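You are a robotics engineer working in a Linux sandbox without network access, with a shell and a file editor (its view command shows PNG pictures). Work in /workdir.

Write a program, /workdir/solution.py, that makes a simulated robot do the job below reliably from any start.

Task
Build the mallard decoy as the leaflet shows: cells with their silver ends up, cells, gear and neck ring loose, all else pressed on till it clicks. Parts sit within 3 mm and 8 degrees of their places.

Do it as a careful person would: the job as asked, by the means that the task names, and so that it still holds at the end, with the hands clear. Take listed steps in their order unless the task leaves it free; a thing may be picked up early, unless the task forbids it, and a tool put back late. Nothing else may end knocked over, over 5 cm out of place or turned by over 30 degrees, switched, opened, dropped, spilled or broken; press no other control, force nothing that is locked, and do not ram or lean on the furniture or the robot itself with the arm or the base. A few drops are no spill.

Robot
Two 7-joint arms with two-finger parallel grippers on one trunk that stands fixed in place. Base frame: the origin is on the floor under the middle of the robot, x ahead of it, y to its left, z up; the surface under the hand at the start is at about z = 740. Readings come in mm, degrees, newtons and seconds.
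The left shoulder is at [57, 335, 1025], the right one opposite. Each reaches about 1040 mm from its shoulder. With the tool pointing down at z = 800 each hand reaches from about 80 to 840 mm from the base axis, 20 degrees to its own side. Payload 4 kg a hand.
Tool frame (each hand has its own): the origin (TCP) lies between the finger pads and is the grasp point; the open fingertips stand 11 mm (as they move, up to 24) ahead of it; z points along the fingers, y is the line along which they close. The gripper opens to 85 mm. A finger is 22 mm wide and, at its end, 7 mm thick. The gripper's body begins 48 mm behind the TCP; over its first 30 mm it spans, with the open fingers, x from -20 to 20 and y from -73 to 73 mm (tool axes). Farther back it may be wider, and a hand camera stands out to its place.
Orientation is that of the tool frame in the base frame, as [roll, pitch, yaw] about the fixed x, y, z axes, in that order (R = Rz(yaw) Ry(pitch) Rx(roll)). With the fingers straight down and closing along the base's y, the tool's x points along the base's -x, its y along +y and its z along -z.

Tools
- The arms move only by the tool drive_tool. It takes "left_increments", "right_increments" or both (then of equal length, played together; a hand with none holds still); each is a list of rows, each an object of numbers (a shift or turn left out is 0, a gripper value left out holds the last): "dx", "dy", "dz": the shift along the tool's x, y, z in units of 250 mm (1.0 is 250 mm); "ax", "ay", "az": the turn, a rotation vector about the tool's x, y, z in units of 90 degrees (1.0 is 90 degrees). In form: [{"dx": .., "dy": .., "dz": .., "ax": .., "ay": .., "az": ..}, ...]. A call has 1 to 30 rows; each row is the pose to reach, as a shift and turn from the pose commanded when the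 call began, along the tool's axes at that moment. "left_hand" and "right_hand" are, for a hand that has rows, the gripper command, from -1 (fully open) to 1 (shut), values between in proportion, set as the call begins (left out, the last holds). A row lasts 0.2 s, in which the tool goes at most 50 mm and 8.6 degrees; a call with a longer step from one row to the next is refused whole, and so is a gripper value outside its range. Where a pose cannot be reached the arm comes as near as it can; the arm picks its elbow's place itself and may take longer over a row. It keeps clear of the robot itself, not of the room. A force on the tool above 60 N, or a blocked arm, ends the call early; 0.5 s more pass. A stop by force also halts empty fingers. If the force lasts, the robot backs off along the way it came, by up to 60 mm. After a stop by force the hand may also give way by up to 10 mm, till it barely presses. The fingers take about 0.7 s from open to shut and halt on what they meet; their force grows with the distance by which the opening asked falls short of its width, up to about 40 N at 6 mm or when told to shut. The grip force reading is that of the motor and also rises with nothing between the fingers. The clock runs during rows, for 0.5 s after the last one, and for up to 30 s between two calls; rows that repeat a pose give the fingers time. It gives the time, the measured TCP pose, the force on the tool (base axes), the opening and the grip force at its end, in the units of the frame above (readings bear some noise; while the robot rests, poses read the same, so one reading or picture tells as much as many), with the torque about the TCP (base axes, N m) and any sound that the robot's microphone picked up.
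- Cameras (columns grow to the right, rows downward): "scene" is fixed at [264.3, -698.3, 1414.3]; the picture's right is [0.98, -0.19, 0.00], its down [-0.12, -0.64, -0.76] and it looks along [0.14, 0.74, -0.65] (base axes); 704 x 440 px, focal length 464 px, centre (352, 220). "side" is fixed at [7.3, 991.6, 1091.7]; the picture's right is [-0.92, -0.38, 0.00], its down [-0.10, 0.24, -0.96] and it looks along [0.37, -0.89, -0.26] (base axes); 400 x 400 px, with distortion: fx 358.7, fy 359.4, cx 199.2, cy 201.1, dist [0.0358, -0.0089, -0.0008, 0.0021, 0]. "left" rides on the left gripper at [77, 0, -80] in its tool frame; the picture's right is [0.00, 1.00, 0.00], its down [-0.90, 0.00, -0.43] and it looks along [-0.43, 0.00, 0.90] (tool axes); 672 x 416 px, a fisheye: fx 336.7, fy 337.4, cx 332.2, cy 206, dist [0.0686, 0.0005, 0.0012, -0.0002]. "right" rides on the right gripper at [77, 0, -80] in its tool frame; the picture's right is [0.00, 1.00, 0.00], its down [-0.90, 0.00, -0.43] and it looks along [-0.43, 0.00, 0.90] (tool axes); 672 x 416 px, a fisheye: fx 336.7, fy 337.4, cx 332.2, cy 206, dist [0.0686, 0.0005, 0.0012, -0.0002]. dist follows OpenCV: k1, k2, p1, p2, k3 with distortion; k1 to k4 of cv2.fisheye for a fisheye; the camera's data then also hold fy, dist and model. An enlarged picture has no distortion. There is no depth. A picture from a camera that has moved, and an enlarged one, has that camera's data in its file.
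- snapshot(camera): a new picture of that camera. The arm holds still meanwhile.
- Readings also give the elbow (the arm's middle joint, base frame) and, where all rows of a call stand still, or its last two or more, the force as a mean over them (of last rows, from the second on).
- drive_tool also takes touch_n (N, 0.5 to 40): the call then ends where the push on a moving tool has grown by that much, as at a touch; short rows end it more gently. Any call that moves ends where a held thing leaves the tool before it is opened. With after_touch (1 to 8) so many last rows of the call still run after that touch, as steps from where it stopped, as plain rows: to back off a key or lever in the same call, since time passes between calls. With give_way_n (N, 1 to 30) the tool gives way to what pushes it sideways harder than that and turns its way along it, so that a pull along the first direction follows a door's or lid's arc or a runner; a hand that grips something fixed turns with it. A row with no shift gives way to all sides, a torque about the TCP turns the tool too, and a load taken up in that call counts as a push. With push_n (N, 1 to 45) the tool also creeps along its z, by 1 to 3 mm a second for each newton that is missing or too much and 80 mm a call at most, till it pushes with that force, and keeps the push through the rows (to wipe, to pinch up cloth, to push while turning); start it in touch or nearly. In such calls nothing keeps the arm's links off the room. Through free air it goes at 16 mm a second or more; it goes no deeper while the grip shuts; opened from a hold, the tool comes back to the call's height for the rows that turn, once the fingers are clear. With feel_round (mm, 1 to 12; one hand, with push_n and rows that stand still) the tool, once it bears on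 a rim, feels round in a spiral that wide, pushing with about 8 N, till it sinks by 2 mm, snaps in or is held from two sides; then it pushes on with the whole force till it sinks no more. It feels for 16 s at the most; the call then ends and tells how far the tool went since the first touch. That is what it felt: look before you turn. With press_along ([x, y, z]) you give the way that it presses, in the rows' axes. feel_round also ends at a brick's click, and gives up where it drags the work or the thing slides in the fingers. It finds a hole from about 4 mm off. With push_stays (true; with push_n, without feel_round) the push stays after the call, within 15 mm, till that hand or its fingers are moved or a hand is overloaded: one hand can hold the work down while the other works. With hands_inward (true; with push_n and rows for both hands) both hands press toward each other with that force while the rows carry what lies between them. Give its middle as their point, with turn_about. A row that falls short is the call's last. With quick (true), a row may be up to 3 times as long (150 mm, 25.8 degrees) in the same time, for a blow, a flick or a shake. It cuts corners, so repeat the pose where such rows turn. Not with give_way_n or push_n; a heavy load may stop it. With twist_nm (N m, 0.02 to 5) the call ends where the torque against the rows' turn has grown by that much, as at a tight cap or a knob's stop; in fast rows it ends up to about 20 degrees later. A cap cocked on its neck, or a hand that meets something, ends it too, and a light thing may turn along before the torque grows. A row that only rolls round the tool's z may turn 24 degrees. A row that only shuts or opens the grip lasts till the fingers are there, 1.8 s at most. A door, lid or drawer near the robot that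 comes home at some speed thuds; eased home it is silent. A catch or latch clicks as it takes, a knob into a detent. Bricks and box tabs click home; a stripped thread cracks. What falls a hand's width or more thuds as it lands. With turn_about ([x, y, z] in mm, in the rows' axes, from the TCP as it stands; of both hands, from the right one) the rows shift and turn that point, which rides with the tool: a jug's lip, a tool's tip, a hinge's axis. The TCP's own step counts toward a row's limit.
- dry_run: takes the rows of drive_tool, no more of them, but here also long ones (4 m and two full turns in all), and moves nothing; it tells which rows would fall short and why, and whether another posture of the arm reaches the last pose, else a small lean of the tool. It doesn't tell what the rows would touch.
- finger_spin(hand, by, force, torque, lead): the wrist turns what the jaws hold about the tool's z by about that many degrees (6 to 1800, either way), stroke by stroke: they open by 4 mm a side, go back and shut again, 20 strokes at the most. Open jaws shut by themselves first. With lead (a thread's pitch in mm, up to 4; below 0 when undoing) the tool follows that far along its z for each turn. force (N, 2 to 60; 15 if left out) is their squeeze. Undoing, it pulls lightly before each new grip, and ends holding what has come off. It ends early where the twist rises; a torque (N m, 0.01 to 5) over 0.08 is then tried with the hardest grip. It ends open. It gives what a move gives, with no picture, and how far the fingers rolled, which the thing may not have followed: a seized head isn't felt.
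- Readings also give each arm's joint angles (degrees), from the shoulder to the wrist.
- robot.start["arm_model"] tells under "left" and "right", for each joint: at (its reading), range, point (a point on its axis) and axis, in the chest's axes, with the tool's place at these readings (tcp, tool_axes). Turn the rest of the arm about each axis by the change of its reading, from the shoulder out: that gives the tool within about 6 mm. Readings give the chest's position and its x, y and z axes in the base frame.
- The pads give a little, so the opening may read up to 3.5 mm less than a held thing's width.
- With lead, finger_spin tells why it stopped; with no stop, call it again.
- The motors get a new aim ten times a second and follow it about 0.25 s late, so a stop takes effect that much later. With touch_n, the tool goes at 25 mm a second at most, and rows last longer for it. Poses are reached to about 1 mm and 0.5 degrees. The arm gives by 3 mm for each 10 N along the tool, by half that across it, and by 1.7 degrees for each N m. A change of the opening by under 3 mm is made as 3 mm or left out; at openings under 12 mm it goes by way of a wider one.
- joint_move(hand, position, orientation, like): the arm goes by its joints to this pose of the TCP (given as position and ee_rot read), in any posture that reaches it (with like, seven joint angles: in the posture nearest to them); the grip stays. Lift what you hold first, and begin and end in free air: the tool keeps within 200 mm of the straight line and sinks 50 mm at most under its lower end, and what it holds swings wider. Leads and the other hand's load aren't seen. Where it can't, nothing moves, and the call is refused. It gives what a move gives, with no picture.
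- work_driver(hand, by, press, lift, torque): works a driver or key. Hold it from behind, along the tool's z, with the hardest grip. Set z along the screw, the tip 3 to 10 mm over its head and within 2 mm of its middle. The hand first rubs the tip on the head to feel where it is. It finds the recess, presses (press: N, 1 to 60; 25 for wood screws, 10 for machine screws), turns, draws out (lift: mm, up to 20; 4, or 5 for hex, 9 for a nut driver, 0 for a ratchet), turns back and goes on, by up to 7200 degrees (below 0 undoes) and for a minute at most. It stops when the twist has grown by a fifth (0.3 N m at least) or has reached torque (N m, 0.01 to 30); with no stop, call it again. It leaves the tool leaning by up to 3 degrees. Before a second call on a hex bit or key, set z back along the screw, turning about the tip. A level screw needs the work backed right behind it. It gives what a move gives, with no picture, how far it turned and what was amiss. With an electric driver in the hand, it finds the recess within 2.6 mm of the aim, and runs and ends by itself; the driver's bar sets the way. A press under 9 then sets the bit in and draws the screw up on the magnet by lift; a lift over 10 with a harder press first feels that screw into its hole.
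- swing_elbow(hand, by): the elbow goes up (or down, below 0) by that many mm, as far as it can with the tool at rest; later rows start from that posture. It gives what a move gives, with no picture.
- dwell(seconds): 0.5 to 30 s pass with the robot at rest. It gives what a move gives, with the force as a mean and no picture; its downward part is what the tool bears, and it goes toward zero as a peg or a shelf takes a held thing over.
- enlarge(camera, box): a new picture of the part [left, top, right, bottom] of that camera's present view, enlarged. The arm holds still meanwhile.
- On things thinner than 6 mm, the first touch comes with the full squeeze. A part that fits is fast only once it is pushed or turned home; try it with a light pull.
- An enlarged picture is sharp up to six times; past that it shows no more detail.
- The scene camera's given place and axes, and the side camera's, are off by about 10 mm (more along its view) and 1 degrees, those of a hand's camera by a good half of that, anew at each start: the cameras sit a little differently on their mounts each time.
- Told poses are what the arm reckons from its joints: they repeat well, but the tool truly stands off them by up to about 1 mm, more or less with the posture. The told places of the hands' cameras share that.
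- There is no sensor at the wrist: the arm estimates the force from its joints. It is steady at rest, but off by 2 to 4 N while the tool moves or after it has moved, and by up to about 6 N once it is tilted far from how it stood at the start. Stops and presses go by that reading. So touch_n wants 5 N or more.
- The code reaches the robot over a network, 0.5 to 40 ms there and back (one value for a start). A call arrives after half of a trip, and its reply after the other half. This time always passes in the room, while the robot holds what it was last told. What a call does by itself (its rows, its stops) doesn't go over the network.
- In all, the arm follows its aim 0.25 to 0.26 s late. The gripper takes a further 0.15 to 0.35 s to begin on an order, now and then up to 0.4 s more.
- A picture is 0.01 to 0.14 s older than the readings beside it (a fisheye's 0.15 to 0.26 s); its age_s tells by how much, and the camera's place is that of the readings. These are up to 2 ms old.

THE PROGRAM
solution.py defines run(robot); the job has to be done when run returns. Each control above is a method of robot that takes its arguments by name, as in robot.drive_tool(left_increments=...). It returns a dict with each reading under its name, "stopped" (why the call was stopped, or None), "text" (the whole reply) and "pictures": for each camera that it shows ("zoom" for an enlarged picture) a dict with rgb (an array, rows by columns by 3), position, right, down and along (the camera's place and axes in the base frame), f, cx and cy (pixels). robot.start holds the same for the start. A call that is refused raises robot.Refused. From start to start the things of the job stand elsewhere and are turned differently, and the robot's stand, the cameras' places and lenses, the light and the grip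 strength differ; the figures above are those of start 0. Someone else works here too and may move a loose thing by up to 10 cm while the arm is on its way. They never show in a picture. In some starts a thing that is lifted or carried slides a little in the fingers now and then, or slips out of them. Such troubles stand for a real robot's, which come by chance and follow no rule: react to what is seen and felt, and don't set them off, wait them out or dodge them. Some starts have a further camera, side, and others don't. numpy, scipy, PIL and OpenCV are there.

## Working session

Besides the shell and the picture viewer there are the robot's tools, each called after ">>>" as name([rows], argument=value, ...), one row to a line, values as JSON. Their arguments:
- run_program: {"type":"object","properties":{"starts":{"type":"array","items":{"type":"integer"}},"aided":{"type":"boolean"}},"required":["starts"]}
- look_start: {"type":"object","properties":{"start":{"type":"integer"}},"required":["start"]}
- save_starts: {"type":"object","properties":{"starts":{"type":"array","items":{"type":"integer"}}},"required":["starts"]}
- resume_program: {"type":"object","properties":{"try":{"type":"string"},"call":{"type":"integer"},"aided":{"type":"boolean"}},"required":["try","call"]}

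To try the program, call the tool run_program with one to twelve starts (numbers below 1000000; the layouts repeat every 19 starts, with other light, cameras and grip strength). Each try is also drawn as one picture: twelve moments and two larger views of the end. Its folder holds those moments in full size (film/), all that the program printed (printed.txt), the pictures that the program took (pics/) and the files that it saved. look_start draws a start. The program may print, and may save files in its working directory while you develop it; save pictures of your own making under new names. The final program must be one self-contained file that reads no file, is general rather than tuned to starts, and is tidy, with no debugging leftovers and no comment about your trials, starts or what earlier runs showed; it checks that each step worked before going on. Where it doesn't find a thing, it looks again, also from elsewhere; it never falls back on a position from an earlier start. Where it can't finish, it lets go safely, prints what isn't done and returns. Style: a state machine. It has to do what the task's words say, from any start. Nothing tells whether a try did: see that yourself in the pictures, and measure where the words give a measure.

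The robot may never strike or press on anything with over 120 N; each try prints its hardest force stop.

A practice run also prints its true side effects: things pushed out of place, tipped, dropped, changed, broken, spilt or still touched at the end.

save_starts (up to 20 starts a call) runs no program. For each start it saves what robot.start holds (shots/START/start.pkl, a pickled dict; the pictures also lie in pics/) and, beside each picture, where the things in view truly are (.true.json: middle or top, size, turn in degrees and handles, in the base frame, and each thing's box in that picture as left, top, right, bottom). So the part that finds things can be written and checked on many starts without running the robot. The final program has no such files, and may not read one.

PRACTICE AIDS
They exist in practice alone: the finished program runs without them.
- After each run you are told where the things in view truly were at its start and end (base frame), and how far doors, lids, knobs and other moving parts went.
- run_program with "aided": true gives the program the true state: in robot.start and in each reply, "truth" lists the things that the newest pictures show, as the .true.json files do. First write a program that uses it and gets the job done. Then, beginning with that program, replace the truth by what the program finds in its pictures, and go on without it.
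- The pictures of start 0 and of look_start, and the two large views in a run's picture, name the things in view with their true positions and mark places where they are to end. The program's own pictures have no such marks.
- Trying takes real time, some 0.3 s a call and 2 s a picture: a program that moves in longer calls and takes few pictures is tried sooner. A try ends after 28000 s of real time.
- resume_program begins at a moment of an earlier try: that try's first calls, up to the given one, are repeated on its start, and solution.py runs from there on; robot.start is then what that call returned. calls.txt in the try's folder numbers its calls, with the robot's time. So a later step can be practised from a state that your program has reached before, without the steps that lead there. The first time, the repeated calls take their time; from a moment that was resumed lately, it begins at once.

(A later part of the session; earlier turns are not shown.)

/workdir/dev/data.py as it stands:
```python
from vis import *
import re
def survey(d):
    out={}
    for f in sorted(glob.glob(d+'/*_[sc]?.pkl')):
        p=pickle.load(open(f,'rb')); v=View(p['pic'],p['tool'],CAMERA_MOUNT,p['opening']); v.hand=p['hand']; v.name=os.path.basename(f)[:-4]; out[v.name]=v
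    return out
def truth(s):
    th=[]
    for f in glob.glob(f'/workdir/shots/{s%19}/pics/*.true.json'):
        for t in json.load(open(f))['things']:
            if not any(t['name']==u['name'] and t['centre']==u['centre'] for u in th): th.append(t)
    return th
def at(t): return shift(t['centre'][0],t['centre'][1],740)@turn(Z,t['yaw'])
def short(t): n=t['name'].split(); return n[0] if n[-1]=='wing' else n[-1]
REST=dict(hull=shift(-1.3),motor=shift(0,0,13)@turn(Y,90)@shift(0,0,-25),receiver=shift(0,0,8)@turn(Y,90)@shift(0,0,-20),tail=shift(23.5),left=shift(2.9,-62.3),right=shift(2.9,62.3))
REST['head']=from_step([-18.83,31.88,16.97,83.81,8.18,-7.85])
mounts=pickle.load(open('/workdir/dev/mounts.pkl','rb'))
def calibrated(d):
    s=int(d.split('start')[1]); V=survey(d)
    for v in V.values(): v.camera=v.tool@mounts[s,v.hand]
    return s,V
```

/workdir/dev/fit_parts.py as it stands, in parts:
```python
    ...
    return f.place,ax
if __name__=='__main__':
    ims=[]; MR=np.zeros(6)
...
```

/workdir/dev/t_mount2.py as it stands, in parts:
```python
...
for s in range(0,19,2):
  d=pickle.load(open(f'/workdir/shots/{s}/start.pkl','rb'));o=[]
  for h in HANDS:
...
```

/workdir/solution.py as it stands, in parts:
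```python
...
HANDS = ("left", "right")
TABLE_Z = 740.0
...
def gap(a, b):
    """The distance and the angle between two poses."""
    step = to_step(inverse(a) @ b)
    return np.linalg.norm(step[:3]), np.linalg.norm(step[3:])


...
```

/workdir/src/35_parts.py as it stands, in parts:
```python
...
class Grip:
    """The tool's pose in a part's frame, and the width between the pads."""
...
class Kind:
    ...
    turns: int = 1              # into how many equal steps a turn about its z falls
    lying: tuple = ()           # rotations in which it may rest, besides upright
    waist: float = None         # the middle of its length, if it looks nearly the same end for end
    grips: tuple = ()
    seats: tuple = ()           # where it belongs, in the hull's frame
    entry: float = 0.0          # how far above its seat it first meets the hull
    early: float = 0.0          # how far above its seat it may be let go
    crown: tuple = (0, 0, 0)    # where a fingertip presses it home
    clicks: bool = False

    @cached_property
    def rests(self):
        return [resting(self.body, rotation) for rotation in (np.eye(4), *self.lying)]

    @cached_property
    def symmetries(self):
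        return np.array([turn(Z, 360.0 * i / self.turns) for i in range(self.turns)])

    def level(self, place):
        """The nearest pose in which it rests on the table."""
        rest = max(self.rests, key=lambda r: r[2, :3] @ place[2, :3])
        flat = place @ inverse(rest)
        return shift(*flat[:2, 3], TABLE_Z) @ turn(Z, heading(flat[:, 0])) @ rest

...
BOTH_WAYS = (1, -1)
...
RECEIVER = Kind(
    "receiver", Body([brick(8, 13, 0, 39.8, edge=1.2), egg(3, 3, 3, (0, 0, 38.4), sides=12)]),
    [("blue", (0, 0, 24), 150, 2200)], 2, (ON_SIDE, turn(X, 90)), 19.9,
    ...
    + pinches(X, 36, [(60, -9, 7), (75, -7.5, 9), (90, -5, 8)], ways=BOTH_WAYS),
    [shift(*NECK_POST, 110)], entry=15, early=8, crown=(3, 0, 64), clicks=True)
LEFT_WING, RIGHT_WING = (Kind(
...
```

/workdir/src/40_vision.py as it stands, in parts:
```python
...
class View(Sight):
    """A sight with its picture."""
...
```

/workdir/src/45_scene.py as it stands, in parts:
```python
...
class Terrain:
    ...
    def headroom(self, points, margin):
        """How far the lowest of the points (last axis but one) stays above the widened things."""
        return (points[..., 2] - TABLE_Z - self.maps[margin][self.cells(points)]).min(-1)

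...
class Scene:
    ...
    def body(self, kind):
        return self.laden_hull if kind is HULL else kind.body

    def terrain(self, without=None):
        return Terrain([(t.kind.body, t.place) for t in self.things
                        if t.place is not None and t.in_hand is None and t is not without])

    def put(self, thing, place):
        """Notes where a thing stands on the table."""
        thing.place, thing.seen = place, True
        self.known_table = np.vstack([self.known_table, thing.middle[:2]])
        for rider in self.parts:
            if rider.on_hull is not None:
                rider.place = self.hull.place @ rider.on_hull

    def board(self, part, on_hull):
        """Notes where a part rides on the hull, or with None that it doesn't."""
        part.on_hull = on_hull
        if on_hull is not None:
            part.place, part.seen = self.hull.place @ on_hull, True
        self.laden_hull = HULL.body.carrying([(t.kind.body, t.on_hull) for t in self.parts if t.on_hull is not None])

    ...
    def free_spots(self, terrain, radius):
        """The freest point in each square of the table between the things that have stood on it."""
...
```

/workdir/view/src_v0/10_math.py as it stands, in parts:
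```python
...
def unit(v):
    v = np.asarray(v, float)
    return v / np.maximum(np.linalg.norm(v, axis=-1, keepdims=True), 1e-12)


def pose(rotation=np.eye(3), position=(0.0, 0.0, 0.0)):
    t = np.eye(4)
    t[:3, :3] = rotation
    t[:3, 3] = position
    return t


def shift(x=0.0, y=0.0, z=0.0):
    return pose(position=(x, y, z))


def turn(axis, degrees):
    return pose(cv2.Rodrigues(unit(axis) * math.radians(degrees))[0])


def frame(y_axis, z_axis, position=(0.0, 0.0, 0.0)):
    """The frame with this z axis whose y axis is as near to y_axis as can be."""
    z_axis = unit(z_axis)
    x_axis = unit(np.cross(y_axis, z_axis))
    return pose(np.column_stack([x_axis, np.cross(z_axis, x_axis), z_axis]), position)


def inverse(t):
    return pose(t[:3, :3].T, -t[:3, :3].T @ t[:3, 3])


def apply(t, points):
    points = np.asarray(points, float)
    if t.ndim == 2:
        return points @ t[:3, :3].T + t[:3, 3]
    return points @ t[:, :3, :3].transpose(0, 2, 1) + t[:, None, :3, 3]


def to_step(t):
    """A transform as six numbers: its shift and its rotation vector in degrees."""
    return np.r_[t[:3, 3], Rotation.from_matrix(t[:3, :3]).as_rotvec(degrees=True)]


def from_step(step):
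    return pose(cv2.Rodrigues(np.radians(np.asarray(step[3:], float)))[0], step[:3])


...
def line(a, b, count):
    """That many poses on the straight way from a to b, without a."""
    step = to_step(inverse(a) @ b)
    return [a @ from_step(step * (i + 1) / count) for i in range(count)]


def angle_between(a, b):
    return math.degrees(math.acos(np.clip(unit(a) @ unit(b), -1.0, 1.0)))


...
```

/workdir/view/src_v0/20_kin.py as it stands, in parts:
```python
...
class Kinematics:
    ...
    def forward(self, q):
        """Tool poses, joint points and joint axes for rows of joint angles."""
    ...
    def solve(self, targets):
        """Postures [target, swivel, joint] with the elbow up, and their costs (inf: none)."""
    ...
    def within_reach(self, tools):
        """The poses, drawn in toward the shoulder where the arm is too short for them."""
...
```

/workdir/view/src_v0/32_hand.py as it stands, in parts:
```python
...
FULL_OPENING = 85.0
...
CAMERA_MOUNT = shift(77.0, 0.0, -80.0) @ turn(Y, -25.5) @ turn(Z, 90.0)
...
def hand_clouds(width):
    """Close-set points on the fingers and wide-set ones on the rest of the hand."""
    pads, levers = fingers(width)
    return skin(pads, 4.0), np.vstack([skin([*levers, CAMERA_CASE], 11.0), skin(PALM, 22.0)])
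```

```bash
cd /workdir && cat > src/50_arm.py <<'E'
# ----------------------------------------------------------------------------
# One arm with its hand and camera
# ----------------------------------------------------------------------------


class Arm:
    ROW_KEYS = ("dx", "dy", "dz", "ax", "ay", "az")
    ROW_UNITS = np.array([250.0, 250.0, 250.0, 90.0, 90.0, 90.0])
    ROW_SHIFT, ROW_TURN = 45.0, 8.3
    HEADROOM = 25.0
    TOUCH_N, PRESS_N = 7.0, 50.0

    def __init__(self, robot, hand):
        start = robot.start
        chest = pose(np.array(start["chest axes"]).T, start["chest position"])
        self.robot, self.hand = robot, hand
        self.side = 1.0 if hand == "left" else -1.0
        self.kinematics = Kinematics(start["arm_model"][hand], chest)
        self.home = frame(-Y, -Z, (380.0, self.side * 500.0, TABLE_Z + 350.0))
        lens = start["pictures"][hand]
        self.lens = lens["f"], lens["dist"][0], np.array([lens["cx"], lens["cy"]]), np.array(lens["rgb"].shape[1::-1])
        self.mount, self.calibrated = CAMERA_MOUNT, False
        self.clicks = 0
        self.read(start)
        self.aim, self.settled = self.tool, False

    def read(self, reply):
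        rotation = Rotation.from_euler("xyz", reply[f"{self.hand}_ee_rot"], degrees=True).as_matrix()
        self.tool = pose(rotation, reply[f"{self.hand}_position"])
        self.joints = np.array(reply[f"{self.hand}_joint angles"], float)
        self.force = np.array(reply[f"{self.hand}_contact_force"], float)
        self.width = float(reply[f"{self.hand}_gripper_width"])
        self.clicks += "click" in reply["text"]

    def drive(self, poses, opening=None, touch=None):
        """Plays one row for each pose; tells whether the call ran to its end."""
        start = self.aim
        rows = [dict(zip(self.ROW_KEYS, map(float, to_step(inverse(start) @ p) / self.ROW_UNITS))) for p in poses]
        order = {f"{self.hand}_increments": rows}
        if opening is not None:
            order[f"{self.hand}_hand"] = float(np.clip(1.0 - 2.0 * opening / FULL_OPENING, -1.0, 1.0))
        if touch is not None:
            order["touch_n"] = touch
        reply = self.robot.drive_tool(**order)
        self.read(reply)
        self.aim, self.settled = poses[-1], False
        if reply["stopped"] and "row's line" in reply["stopped"]:
            way = unit(poses[-1][:3, 3] - start[:3, 3])
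            self.aim = shift(*(way * ((self.tool[:3, 3] - poses[-1][:3, 3]) @ way))) @ poses[-1]
        elif reply["stopped"]:
            self.aim = self.tool
        return not reply["stopped"]

    def play(self, poses, opening=None, touch=None):
        return all(self.drive(poses[i:i + 24], opening, touch) for i in range(0, len(poses), 24))

    def steps(self, a, b, pitch):
        distance, angle = gap(a, b)
        return line(a, b, max(1, math.ceil(distance / pitch), math.ceil(angle / self.ROW_TURN)))

    def move(self, goal, pitch=15.0):
        """Goes straight to the goal by pitch mm a row; tells whether nothing stopped it."""
        return self.play(self.steps(self.aim, goal, pitch))

    def feel(self, goal, pitch=3.0):
        """Goes straight to the goal till it touches something; tells how far it stayed short."""
        self.play(self.steps(self.aim, goal, pitch), touch=self.TOUCH_N)
        return gap(self.aim, goal)[0]

    def set_opening(self, opening):
        self.drive([self.aim], opening)

    def press(self, force):
        """Pushes down till something clicks or the force is reached, then lets up; tells whether it clicked."""
        clicks = self.clicks
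        for _ in range(16):
            step = np.clip(0.3 * (force + 2.0 - self.force[2]), 1.0, 3.0)
            if not self.drive([shift(z=-step) @ self.aim] * 2) or self.clicks > clicks or self.force[2] > force:
                break
        self.move(shift(z=self.tool[2, 3] - self.aim[2, 3] + 0.5) @ self.aim, 6.0)
        return self.clicks > clicks

    def posture_for(self, goal):
        postures, costs = self.kinematics.solve(goal)
        costs = costs[0] + np.abs(postures[0] - self.joints).max(1) / 200.0
        return postures[0, costs.argmin()]

    def reaches(self, tools):
        return np.isfinite(self.kinematics.solve(tools)[1].min(1))

    def raised(self, tools, terrain, cloud):
        """The poses, high enough for a cloud of points in the tool frame to travel, and within reach."""
        tools = tools.copy()
        tools[..., 2, 3] += np.maximum(self.HEADROOM - terrain.headroom(apply(tools, cloud), 30), 0.0)
        return self.kinematics.within_reach(tools)

    def route(self, goal, terrain, cloud):
        """Rows that follow the joints' direct way to above the goal, over what stands beneath, and come down slowly."""
        above = self.raised(goal, terrain, cloud)
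        posture = self.posture_for(above)
        shares = np.linspace(0.0, 1.0, 12 + int(np.abs(posture - self.joints).max()))
        tools = self.kinematics.forward(self.joints + shares[:, None] * (posture - self.joints))[0]
        first, last = to_step(inverse(tools[0]) @ self.aim), to_step(inverse(tools[-1]) @ above)
        tools = tools @ np.array([from_step(first + s * (last - first)) for s in shares])
        lifts = ndimage.maximum_filter1d(self.raised(tools, terrain, cloud)[:, 2, 3] - tools[:, 2, 3], 7)
        tools[:, 2, 3] += np.minimum(np.maximum.accumulate(lifts), np.maximum.accumulate(lifts[::-1])[::-1])
        way = [self.aim, *self.kinematics.within_reach(tools), above]
        way = [p for a, b in zip(way, way[1:]) for p in line(a, b, 1 + int(gap(a, b)[0] / 6.0))]
        rows, anchor = [], self.aim
        for here, ahead in zip(way, way[1:]):
            distance, angle = gap(anchor, ahead)
            if distance > self.ROW_SHIFT or angle > self.ROW_TURN:
                rows.append(here)
                anchor = here
        return rows + [above], self.steps(above, goal, 15.0) if gap(above, goal)[0] > 0.1 else []

    def travel(self, goal, terrain, cloud, opening=None):
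        """Goes through free air to the goal; tells whether it got there."""
        over, down = self.route(goal, terrain, cloud)
        if not self.play(over, opening):
            return False
        if not self.arrived():
            self.untwist(over[-1])
        return self.arrived() and self.play(down) and self.arrived()

    def arrived(self):
        distance, angle = gap(self.tool, self.aim)
        return distance < 2.5 and angle < 1.5

    def untwist(self, goal):
        """Reaches the goal by the joints, where the arm could not follow the rows."""
        begin, posture = self.joints, self.posture_for(goal)
        count = math.ceil(np.abs(posture - begin)[:6].max() / 40.0)
        vias = begin + np.arange(1, count + 1)[:, None] / count * (posture - begin)
        for via, tool in zip(vias, [*self.kinematics.forward(vias[:-1])[0], goal]):
            angles = Rotation.from_matrix(tool[:3, :3]).as_euler("xyz", degrees=True)
            try:
                reply = self.robot.joint_move(hand=self.hand, position=tool[:3, 3].tolist(),
                                              orientation=angles.tolist(), like=via.tolist())
            except self.robot.Refused:
                return
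            self.read(reply)
            self.aim, self.settled = self.tool if reply["stopped"] else tool, False

    def vantage(self, point, height, yaw, aside=0.0):
        """The least leaning pose, if there is one, whose camera looks at a point from that height."""
        out = unit((point - self.kinematics.shoulder) * [1, 1, 0])
        tools = np.array([frame(np.cross(-Z, out), -Z, point) @ turn(Y, lean) @ turn(Z, yaw) @ shift(0, aside, 0)
                          @ shift(z=-height / math.cos(math.radians(lean))) @ turn(Y, 18) @ shift(*-CAMERA_MOUNT[:3, 3])
                          for lean in (0, 10, 20, 30, 40, -10)])
        return next(iter(tools[self.reaches(tools)]), None)

    def photograph(self, point, radius):
        """A view of a ball round a point, from where the hand stands."""
        if not self.settled:
            self.read(self.robot.dwell(seconds=0.5))
            self.settled = True
        focal, bulge, middle, size = self.lens
        local = apply(inverse(self.tool @ self.mount), point)
        off_axis = math.atan2(math.hypot(*local[:2]), local[2])
        half = np.clip(math.atan2(radius, np.linalg.norm(local)) * focal, 36.0, size[1] / 2)
        centre = np.clip(middle + unit(local[:2]) * off_axis * (1 + bulge * off_axis ** 2) * focal, half, size - half)
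        picture = self.robot.enlarge(camera=self.hand, box=[int(v) for v in (*(centre - half), *(centre + half))])["pictures"]["zoom"]
        axes = Rotation.from_matrix(np.column_stack([picture[k] for k in ("right", "down", "along")]))
        self.tool = pose(axes.as_matrix() @ CAMERA_MOUNT[:3, :3].T, self.tool[:3, 3])
        return View(picture, self.tool, self.mount, round(self.width))


E
cat > src/60_planner.py <<'E'
# ----------------------------------------------------------------------------
# Choosing hands, grips and the stops at which a part is regripped
# ----------------------------------------------------------------------------

SPARE_OPENING = 9


@dataclass(eq=False)
class Stop:
    """A pose for a part, in the base frame or in the hull's; a final one is a seat."""

    place: np.ndarray
    on_hull: bool = False
    final: bool = False

    def located(self, hull):
        return hull.place @ self.place if self.on_hull else self.place


class Planner:
    REGRIP = 5.0

    def __init__(self, arms, scene, part):
        self.arms, self.scene, self.part, self.kind = arms, scene, part, part.kind
        self.terrain = scene.terrain(without=part)

    def seats(self):
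        used = [t.seat for t in self.scene.parts]
        return [Stop(seat, True, True) for seat in self.kind.seats if not any(seat is u for u in used)]

    def waysides(self):
        """The stops at which the part can be let go and taken anew."""
        kind, stops = self.kind, []
        for x, y in self.scene.free_spots(self.terrain, kind.body.radius):
            for rest in kind.rests:
                yaws = range(0, 360 // kind.turns if rest is kind.rests[0] else 360, 30)
                stops += [Stop(shift(x, y, TABLE_Z) @ turn(Z, yaw) @ rest) for yaw in yaws]
        return stops + [Stop(kind.seats[0] @ turn(Z, yaw), True) for yaw in kind.perches]

    def rate(self, tools, width, early, on_hull):
        """Costs [pose, arm] of holding the tool so, and how far above each pose it has to stay."""
        lean = np.degrees(np.arccos(np.clip(-tools[:, 2, 2], -1.0, 1.0)))
        costs, lifts = np.full((len(tools), len(self.arms)), np.inf), np.zeros(len(tools))
        chosen = np.flatnonzero((lean < np.where(on_hull, 95.0, 68.0)) & (np.abs(tools[:, 2, 1]) < 0.2))
        if not len(chosen):
            return costs, lifts
        tools, (pads, rest) = tools[chosen], hand_clouds(width + SPARE_OPENING)
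        pads, rest = apply(tools, np.vstack([pads, hand_clouds(width)[0]])), apply(tools, rest)
        room = self.terrain.headroom
        lift = np.maximum(np.maximum(0.6 - room(pads, 2), 5.0 - room(rest, 8)), 0.0)
        cost = (lean[chosen] / np.where(on_hull[chosen], 20.0, 35.0)) ** 2 + lift / 8.0 + 1.0 * (lift > 0.0)
        cost += 1.5 * (room(pads, 4) + lift < 0.0) + 0.7 * (room(pads, 8) + lift < 0.0)
        cost += 1.5 * (room(rest, 14) + lift < 4.0) + 0.5 * (room(rest, 30) + lift < 4.0)
        cost[lift > early[chosen]] = np.inf
        for i, arm in enumerate(self.arms):
            strain = [arm.kinematics.solve(t)[1].min(1) for t in (tools, tools @ shift(z=-60.0), shift(z=60.0) @ tools)]
            costs[chosen, i] = cost + sum(strain) / 3.0
        lifts[chosen] = lift
        return costs, lifts

    def survey(self, stops, grips):
        """Costs [stop, symmetry, arm, grip] and lifts [stop, symmetry, grip]."""
        places = np.array([stop.located(self.scene.hull) for stop in stops])[:, None] @ self.kind.symmetries
        early = np.repeat([self.kind.early * stop.on_hull for stop in stops], self.kind.turns)
        on_hull = np.repeat([stop.on_hull for stop in stops], self.kind.turns)
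        rated = [self.rate((places @ grip.tool).reshape(-1, 4, 4), grip.width, early, on_hull) for grip in grips]
        costs, lifts = (np.stack(column, -1) for column in zip(*rated))
        costs = costs + [grip.cost for grip in grips]
        return costs.reshape(*places.shape[:2], *costs.shape[1:]), lifts.reshape(*places.shape[:2], -1)

    def outlook(self, stops):
        """What remains to be paid from each stop, and from each [arm, grip]."""
        costs = self.survey(stops, self.kind.grips)[0].min(1)
        final = np.array([stop.final for stop in stops])
        values = np.where(final, 0.0, np.inf)
        for _ in range(4):
            onward = (costs + values[:, None, None]).min(0)
            values = np.where(final, 0.0, self.REGRIP + (costs + onward).min((1, 2)))
        return values, onward

    def pick(self):
        """The arm and the grip with which to take the part, or None."""
        part = self.part
        here = Stop(part.place) if part.on_table else Stop(part.on_hull, True)
        costs, lifts = (a[0] for a in self.survey([here], self.kind.grips))
        costs = np.where(lifts[:, None] > 0.0, np.inf, costs)
        total = costs + self.outlook(self.seats())[1]
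        if total.min() > costs.min() + self.REGRIP + 1.0:
            total = costs + self.outlook(self.seats() + self.waysides())[1]
        if np.isfinite(total.min()):
            symmetry, arm, index = np.unravel_index(total.argmin(), total.shape)
            grip = self.kind.grips[index]
            return self.arms[arm], Grip(self.kind.symmetries[symmetry] @ grip.tool, grip.width, grip.cost)

    def place(self, arm, width):
        """The stop for the part in an arm's hand, the symmetry to arrive in and the lift there, or None."""
        held, stops = [Grip(inverse(self.part.in_hand), width, 0.0)], self.seats()
        costs, lifts = self.survey(stops, held)
        total = costs[..., self.arms.index(arm), 0]
        if total.min() > self.REGRIP + 1.0:
            stops += self.waysides()
            costs, lifts = self.survey(stops, held)
            total = costs[..., self.arms.index(arm), 0] + self.outlook(stops)[0][:, None]
        if np.isfinite(total.min()):
            stop, symmetry = np.unravel_index(total.argmin(), total.shape)
            return stops[stop], self.kind.symmetries[symmetry], lifts[stop, symmetry, 0]

    def fingertip(self):
        """The arm and the tool's pose with which shut fingers press the part into its seat, or None."""
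        crown = apply(self.part.place, self.kind.crown)
        seated = crown - Z * (self.part.on_hull[2, 3] - self.kind.seats[0][2, 3])
        turns = np.array([turn(Z, yaw) @ frame(Y, -Z) @ turn(Y, lean) @ shift(z=-fingertip(0))
                          for yaw in range(0, 360, 15) for lean in (0, -12, 12, -24, 24)])
        costs, _ = self.rate(shift(*seated) @ turns, 0, np.full(len(turns), 1.5), np.ones(len(turns), bool))
        if np.isfinite(costs.min()):
            index, arm = np.unravel_index(costs.argmin(), costs.shape)
            return self.arms[arm], shift(*crown) @ turns[index]


E
python - <<'E'
p='/workdir/src/35_parts.py'; s=open(p).read()
s=s.replace('''    clicks: bool = False

''','''    clicks: bool = False
    perches: tuple = ()         # turns from its seat in which it may rest there loosely

''')
s=s.replace("crown=(3, 0, 64), clicks=True)","crown=(3, 0, 64), clicks=True,\n    perches=[side * yaw for yaw in range(15, 121, 15) for side in BOTH_WAYS])")
open(p,'w').write(s)
E
cat > dev/t9.py <<'E'
# offline planner simulation over the 19 layouts
from data import *
class R: 
    Refused=Exception
def mk(s):
    r=R(); r.start=pickle.load(open(f'/workdir/shots/{s}/start.pkl','rb')); arms=[Arm(r,h) for h in HANDS]; sc=Scene(); th=truth(s)
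    for t in th:
        n=short(t)
        if n=='leaflet': continue
        for u in sc.things:
            m=u.kind.name.split(); m=m[0] if m[-1]=='wing' else m[-1]
            if m==n and not u.seen:
                p=at(t)@REST.get(n,np.eye(4)); sc.put(u,p if n not in('motor','receiver','head') else u.kind.level(p)); break
    bl=[t for t in th if short(t)=='block']
    if bl: sc.put(sc.leaflet,shift(bl[0]['centre'][0]+390,0,740)@shift(0,0,0)) if False else None
    return arms,sc
def lean(T): return angle_between(T[:3,2],-Z)
if __name__=='__main__':
  for s in map(int,sys.argv[1:]):
    arms,sc=mk(s); out=[]; t0=time.time()
    for part in sc.parts:
        txt=part.kind.name.split()[0 if 'wing' in part.kind.name or 'lid' not in part.kind.name and 'ring' not in part.kind.name else -1]+':'
        for hop in range(5):
            r=Planner(arms,sc,part).pick()
            if r is None: txt+=' NOPICK'; break
            arm,g=r; T=part.place@g.tool; part.in_hand=inverse(g.tool)
            if part.on_hull is not None: sc.board(part,None)
            r=Planner(arms,sc,part).place(arm,g.width)
            if r is None: txt+=' NOPLACE'; part.in_hand=None; break
            stop,sym,lift=r; P=stop.located(sc.hull)@sym@g.tool; part.in_hand=None
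            txt+=' %s%d>%d%s'%(arm.hand[0].upper(),lean(T),lean(P),'+%.0f'%lift if lift else '')+('' if stop.final or not stop.on_hull else 'p')
            if stop.on_hull: sc.board(part,stop.place)
            else: sc.put(part,stop.place)
            if stop.final:
                if Planner(arms,sc,part).fingertip() is None: txt+=' NOTIP'
                part.seat=stop.place; break
        out.append(txt)
    print(s,' | '.join(out),'%.0fs'%(time.time()-t0),flush=True)
E
(python dev/t9.py 0 1 2 3 4 5 6 7 8 > view/p1.txt 2>&1 & python dev/t9.py 9 10 11 12 13 14 15 16 17 18 > view/p2.txt 2>&1; wait; cat view/p1.txt view/p2.txt)
```

```text
0 cell: R14>14 | cell: L0>0 | cell: R0>0+14 | cell: R0>0+14 | lid: L14>14 | motor: L30>59 L0>0 | receiver: R60>29+6 | gear: L0>0 | back: L0>0 | ring: L0>0 NOTIP | tail: L0>0 | head: R11>90+7p L0>0 | left: R0>0 | right: R14>14 9s
1 cell: L0>0 | cell: L0>0 | cell: L0>0 | cell: L14>14+1 | lid: L14>14 | motor: R60>29+6 | receiver: R0>0 R60>29+6 | gear: L0>0 | back: L0>0 | ring: R0>0 NOTIP | tail: R0>0 | head: R11>90+6p R0>0 | left: R14>14 | right: R0>0 10s
2 cell: R0>0 | cell: R0>0 | cell: R0>0 | cell: R0>0+14 | lid: L29>29 | motor: L30>59 R0>0 | receiver: L60>29+6 | gear: L14>14 | back: L29>29 | ring: R0>0 NOTIP | tail: R0>0 R14>14 | head: R11>90+6p R0>0 | left: R14>14 | right: NOPICK 9s
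3 cell: L0>0 | cell: L0>0 | cell: L0>0 | cell: L0>0+14 | lid: R14>14 | motor: L30>59 L0>0 | receiver: NOPICK | gear: R0>0 | back: L0>0 | ring: L0>0 NOTIP | tail: R0>0 | head: R11>90+6p R0>0 | left: L0>0 | right: R14>14 8s
4 cell: L14>14 | cell: L0>0 | cell: L0>0+14 | cell: L0>0+14 | lid: L14>14 | motor: L45>45 L0>0 | receiver: L0>0 R60>29+6 | gear: L0>0 NOTIP | back: L0>0 | ring: L0>0 NOTIP | tail: L0>0 | head: NOPICK | left: L14>14 | right: R14>14 10s
5 cell: L0>0 | cell: L0>0 | cell: L0>0 | cell: L0>0+14 | lid: L14>14 | motor: L30>59 L0>0 | receiver: L45>45 R0>0 | gear: L0>0 | back: L0>0 | ring: R0>0 NOTIP | tail: R14>14 | head: L11>90+6p L0>0 | left: R14>14 | right: L0>0 9s
6 cell: L14>14 | cell: L14>14 | cell: L14>14+14 | cell: L14>14+14 | lid: L14>14 | motor: L0>0 R60>29+6 | receiver: L60>29+6 | gear: R14>14 | back: L29>29 | ring: R14>14 NOTIP | tail: R0>0 L14>14 | head: R13>13 R11>90+6p R29>29 | left: NOPICK | right: R14>14 L14>14 12s
7 cell: L0>0 | cell: L0>0 | cell: L0>0 | cell: L0>0+14 | lid: R14>14 | motor: L45>45 L0>0 | receiver: L45>45 L0>0 | gear: R0>0 | back: L0>0 | ring: R0>0 NOTIP | tail: L0>0 | head: L11>90+6p L0>0 | left: R14>14 | right: R14>14 R0>0 10s
8 cell: R14>14 | cell: R0>0 | cell: R0>0 | cell: L0>0+14 | lid: R14>14 | motor: L60>29+6 | receiver: L30>59 L0>0 | gear: R0>0 | back: L0>0 | ring: L0>0 NOTIP | tail: R0>0 | head: NOPICK | left: R14>14 | right: R14>14 9s
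9 cell: L0>0 | cell: L14>14 | cell: R0>0+14 | cell: R0>0+14 | lid: R14>14 | motor: R45>45 R0>0 | receiver: R45>45 R0>0 | gear: L0>0 | back: L0>0 | ring: L0>0 NOTIP | tail: R0>0 | head: R11>90+8p R0>0 | left: R14>14 | right: R0>0 10s
10 cell: L0>0 | cell: R0>0 | cell: R14>14 | cell: R14>14+6 | lid: L0>0 | motor: L30>59 L0>0 | receiver: L30>59 L0>0 | gear: L0>0 | back: L0>0 | ring: R0>0 NOTIP | tail: R14>14 | head: NOPICK | left: R14>14 | right: R0>0 L14>14 11s
11 cell: L0>0 | cell: L0>0 | cell: L0>0 | cell: L14>14+1 | lid: L14>14 | motor: L30>59 R0>0 | receiver: R60>29+6 | gear: L0>0 | back: L0>0 | ring: R0>0 NOTIP | tail: R14>14 | head: R11>90+6p L0>0 | left: L0>0 | right: L0>0 9s
12 cell: R0>0 | cell: L0>0 | cell: L0>0 | cell: L0>0+14 | lid: L14>14 | motor: R30>59 L0>0 | receiver: L0>0 L60>29+6 | gear: L0>0 | back: L0>0 | ring: L0>0 NOTIP | tail: L0>0 | head: L11>90+6p L0>0 | left: L14>14 | right: L14>14 11s
13 cell: L0>0 | cell: L0>0 | cell: L0>0+14 | cell: L0>0+14 | lid: L0>0 | motor: R30>59 L0>0 | receiver: L0>0 L60>29+6 | gear: L0>0 | back: L14>14 | ring: R14>14 NOTIP | tail: R0>0 | head: L11>90+8p L0>0 | left: R14>14 | right: NOPICK 11s
14 cell: L0>0 | cell: L14>14 | cell: R14>14 | cell: L0>0+14 | lid: L0>0 | motor: L0>0 R60>29+6 | receiver: L0>0 L60>29+6 | gear: L14>14 | back: L0>0 | ring: L0>0 NOTIP | tail: R0>0 | head: NOPICK | left: L14>14 | right: R0>0 11s
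15 cell: L0>0 | cell: L0>0 | cell: L0>0 | cell: L0>0+14 | lid: L14>14 | motor: L30>59 R0>0 | receiver: R30>59 R0>0 | gear: L0>0 NOTIP | back: L0>0 | ring: R14>14 NOTIP | tail: R0>0 | head: NOPICK | left: L14>14 | right: R14>14 9s
16 cell: L0>0 | cell: L0>0 | cell: L0>0 | cell: L0>0+14 | lid: L14>14 | motor: R30>59 R0>0 | receiver: R30>59 R0>0 | gear: R0>0 | back: L0>0 | ring: R0>0 NOTIP | tail: R0>0 | head: NOPICK | left: R14>14 | right: L14>14 9s
17 cell: L0>0 | cell: L0>0 | cell: L0>0 | cell: L0>0+14 | lid: L0>0 | motor: L0>0 L60>29+6 | receiver: R30>59 R0>0 | gear: L14>14 | back: L0>0 | ring: L0>0 NOTIP | tail: R0>0 | head: R11>90+6p R0>0 | left: R14>14 | right: R14>14 9s
18 cell: L0>0 | cell: L0>0 | cell: L0>0 | cell: L0>0+14 | lid: L14>14 | motor: L45>45 L0>0 | receiver: L45>45 L0>0 | gear: L0>0 | back: L0>0 | ring: L0>0 NOTIP | tail: L0>0 | head: L11>90+7p L0>0 | left: R45>45 | right: R0>0 L0>0 9s
```

```bash
cd /workdir && cat > dev/t10.py <<'E'
from t9 import *
def upto(s,name):
    arms,sc=mk(s)
    for i,part in enumerate(sc.parts):
        if part.kind.name==name: return arms,sc,part
        seat=part.kind.seats[i] if i<4 else part.kind.seats[0]
        sc.board(part,seat); part.seat=seat
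for s,name in ((4,'head'),(8,'head'),(10,'head'),(14,'head'),(15,'head'),(16,'head'),(3,'receiver'),(2,'right wing'),(6,'left wing'),(13,'right wing')):
    arms,sc,part=upto(s,name); P=Planner(arms,sc,part)
    c,l=P.survey([Stop(part.place)],part.kind.grips); print(s,name,part.middle,'hull',to_step(sc.hull.place)[[0,1,5]]); print(' here',c[0].min((0,1)).round(1)); print(' lifts',l[0].max(0).round(1))
    st=P.seats()+[w for w in P.waysides() if w.on_hull]; c,l=P.survey(st,part.kind.grips); print(' seat',c.min((0,1,2)).round(1))
    print(' near',[(t.kind.name,int(np.linalg.norm((t.middle-part.middle)[:2]))) for t in sc.things if t.seen and t is not part and np.linalg.norm((t.middle-part.middle)[:2])<190])
E
python dev/t10.py
```

```text
4 head [ 418.29 -326.23  758.23] hull [561.7  171.07  -3.  ]
 here [inf inf inf inf inf inf inf inf inf inf inf inf 1.  0.6 0.7 0.2 1.8 1.8 inf inf inf inf inf inf]
 lifts [0. 0. 0. 0. 0. 0. 0. 0. 0. 0. 0. 0. 0. 0. 0. 0. 0. 0. 0. 0. 0. 0. 0. 0.]
 seat [0.  0.  0.6 0.6 2.2 2.2 0.  0.  0.6 0.6 2.2 2.2 inf inf inf inf inf inf inf inf inf inf inf inf]
 near []
8 head [ 270.79 -301.7   758.23] hull [485.3  -56.02 179.  ]
 here [inf inf inf inf inf inf inf inf inf inf inf inf inf inf inf inf 1.4 1.4 inf inf inf inf inf inf]
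 lifts [0. 0. 0. 0. 0. 0. 0. 0. 0. 0. 0. 0. 0. 0. 0. 0. 0. 0. 0. 0. 0. 0. 0. 0.]
 seat [0.  0.  0.6 0.6 2.2 2.2 0.  0.  0.6 0.6 2.2 2.2 inf inf inf inf inf inf inf inf inf inf inf inf]
 near [('left wing', 152)]
10 head [ 228.77 -438.28  758.23] hull [ 491.3  -133.07  177.  ]
 here [inf inf inf inf inf inf inf inf inf inf inf inf 1.2 1.1 inf inf inf inf inf inf inf inf inf inf]
 lifts [0. 0. 0. 0. 0. 0. 0. 0. 0. 0. 0. 0. 0. 0. 0. 0. 0. 0. 0. 0. 0. 0. 0. 0.]
 seat [ 0.   0.   0.6  0.6  2.3  2.3  0.   0.   0.6  0.6  2.3  2.3  inf  inf  inf  inf  inf  inf  inf  inf  inf  inf 25.8 25.7]
 near []
14 head [264.34 -60.86 758.23] hull [448.29 116.86 174.  ]
 here [inf inf inf inf inf inf inf inf inf inf inf inf 1.8 0.9 0.3 0.5 0.6 1.5 inf inf inf inf inf inf]
 lifts [0. 0. 0. 0. 0. 0. 0. 0. 0. 0. 0. 0. 0. 0. 0. 0. 0. 0. 0. 0. 0. 0. 0. 0.]
 seat [ 0.   0.   0.6  0.6  2.2  2.2  0.   0.   0.6  0.6  2.2  2.2  inf  inf  inf  inf  inf  inf  inf  inf  inf  inf 25.8 25.9]
 near [('left wing', 170)]
15 head [ 381.34 -322.85  758.23] hull [590.73  -9.71 -13.  ]
 here [inf inf inf inf inf inf inf inf inf inf inf inf 0.6 1.5 0.3 1.7 1.6 2.  inf inf inf inf inf inf]
 lifts [0. 0. 0. 0. 0. 0. 0. 0. 0. 0. 0. 0. 0. 0. 0. 0. 0. 0. 0. 0. 0. 0. 0. 0.]
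 seat [ inf  inf  0.6  0.6  2.2  2.2  inf  inf  0.6  0.6  2.2  2.2  inf  inf  inf  inf  inf  inf  inf  inf  inf  inf 24.8 24.8]
 near [('left wing', 168)]
16 head [ 324.35 -406.88  758.23] hull [ 387.8  -154.49  -23.  ]
 here [inf inf inf inf inf inf inf inf inf inf inf inf 0.9 inf inf inf inf inf inf inf inf inf inf inf]
 lifts [0. 0. 0. 0. 0. 0. 0. 0. 0. 0. 0. 0. 0. 0. 0. 0. 0. 0. 0. 0. 0. 0. 0. 0.]
 seat [ 0.   0.   0.6  0.6  2.2  2.2  0.   0.   0.6  0.6  2.2  2.2  inf  inf  inf  inf  inf  inf  inf  inf  inf  inf 23.1 23.2]
 near [('left wing', 132)]
3 receiver [533.75 138.65 748.  ] hull [480.  -29.7 -90. ]
 here [inf inf inf inf inf inf inf inf inf inf inf inf inf inf inf inf inf inf inf inf inf inf inf inf]
 lifts [ 0.   0.   0.   0.  35.  31.7 17.7 17.7  3.9  3.9 45.7 45.7  0.   0.   0.   0.   0.   0.   0.   0.   0.   0.   0.   0. ]
 seat [0.  0.  0.6 1.3 4.4 4.4 9.7 9.7 inf inf inf inf 3.1 3.1 5.  4.9 inf inf inf inf inf inf inf inf]
 near [('hull', 177), ('cell', 140), ('cell', 128), ('cell', 163), ('cell', 153), ('cell lid', 145), ('back', 141)]
2 right wing [ 849.41 -299.03  750.15] hull [ 620.3  -184.02  179.  ]
 here [inf inf inf inf inf inf inf inf inf inf inf inf inf inf inf inf inf inf inf inf inf inf inf inf inf inf inf inf inf inf inf inf]
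 lifts [10.7  9.1 29.7 19.9 65.  61.4 99.6 82.5  9.1 10.7  0.   0.   0.   0.   0.   0.  69.3 69.3 63.1 61.9 57.5 57.5 20.8 17.7 69.3 69.3 73.7 73.7 70.3 75.2 75.4 81.7]
 seat [2.7 2.7 inf inf inf inf inf inf 2.7 2.7 1.8 1.8 2.9 2.9 5.8 5.8 inf inf inf inf inf inf inf inf inf inf inf inf inf inf inf inf]
 near [('tail', 142)]
6 left wing [ 613.2  -285.09  750.15] hull [721.91 -14.7  -86.  ]
 here [0.  0.  0.2 0.2 0.7 0.7 1.7 1.7 0.  0.  0.7 0.2 2.7 1.2 inf 3.7 0.5 1.  inf 1.3 inf inf inf inf 1.  0.5 0.7 0.7 1.2 1.2 2.2 2.2]
 lifts [ 0.   0.   0.   0.   0.   0.   0.   0.   0.   0.   0.   0.   0.   0.  60.5  0.   0.   0.   6.7  0.  14.8  0.  38.8 11.4  0.   0.   0.   0.   0.   0.   0.   0. ]
 seat [inf inf inf inf inf inf inf inf inf inf inf inf inf inf inf inf inf inf inf inf inf inf inf inf inf inf inf inf inf inf inf inf]
 near [('head', 184)]
13 right wing [ 664.1  -394.14  750.15] hull [632.02  70.7   91.  ]
 here [0.5 0.  0.3 0.3 1.2 1.2 2.7 2.3 0.  0.5 0.2 0.7 inf inf inf inf 0.5 0.5 0.7 0.7 1.2 1.2 2.2 2.2 0.5 0.5 0.7 0.7 1.2 1.2 2.2 2.2]
 lifts [0. 0. 0. 0. 0. 0. 0. 0. 0. 0. 0. 0. 0. 0. 0. 0. 0. 0. 0. 0. 0. 0. 0. 0. 0. 0. 0. 0. 0. 0. 0. 0.]
 seat [inf inf inf inf inf inf inf inf inf inf inf inf inf inf inf inf inf inf inf inf inf inf inf inf inf inf inf inf inf inf inf inf]
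 near []
```

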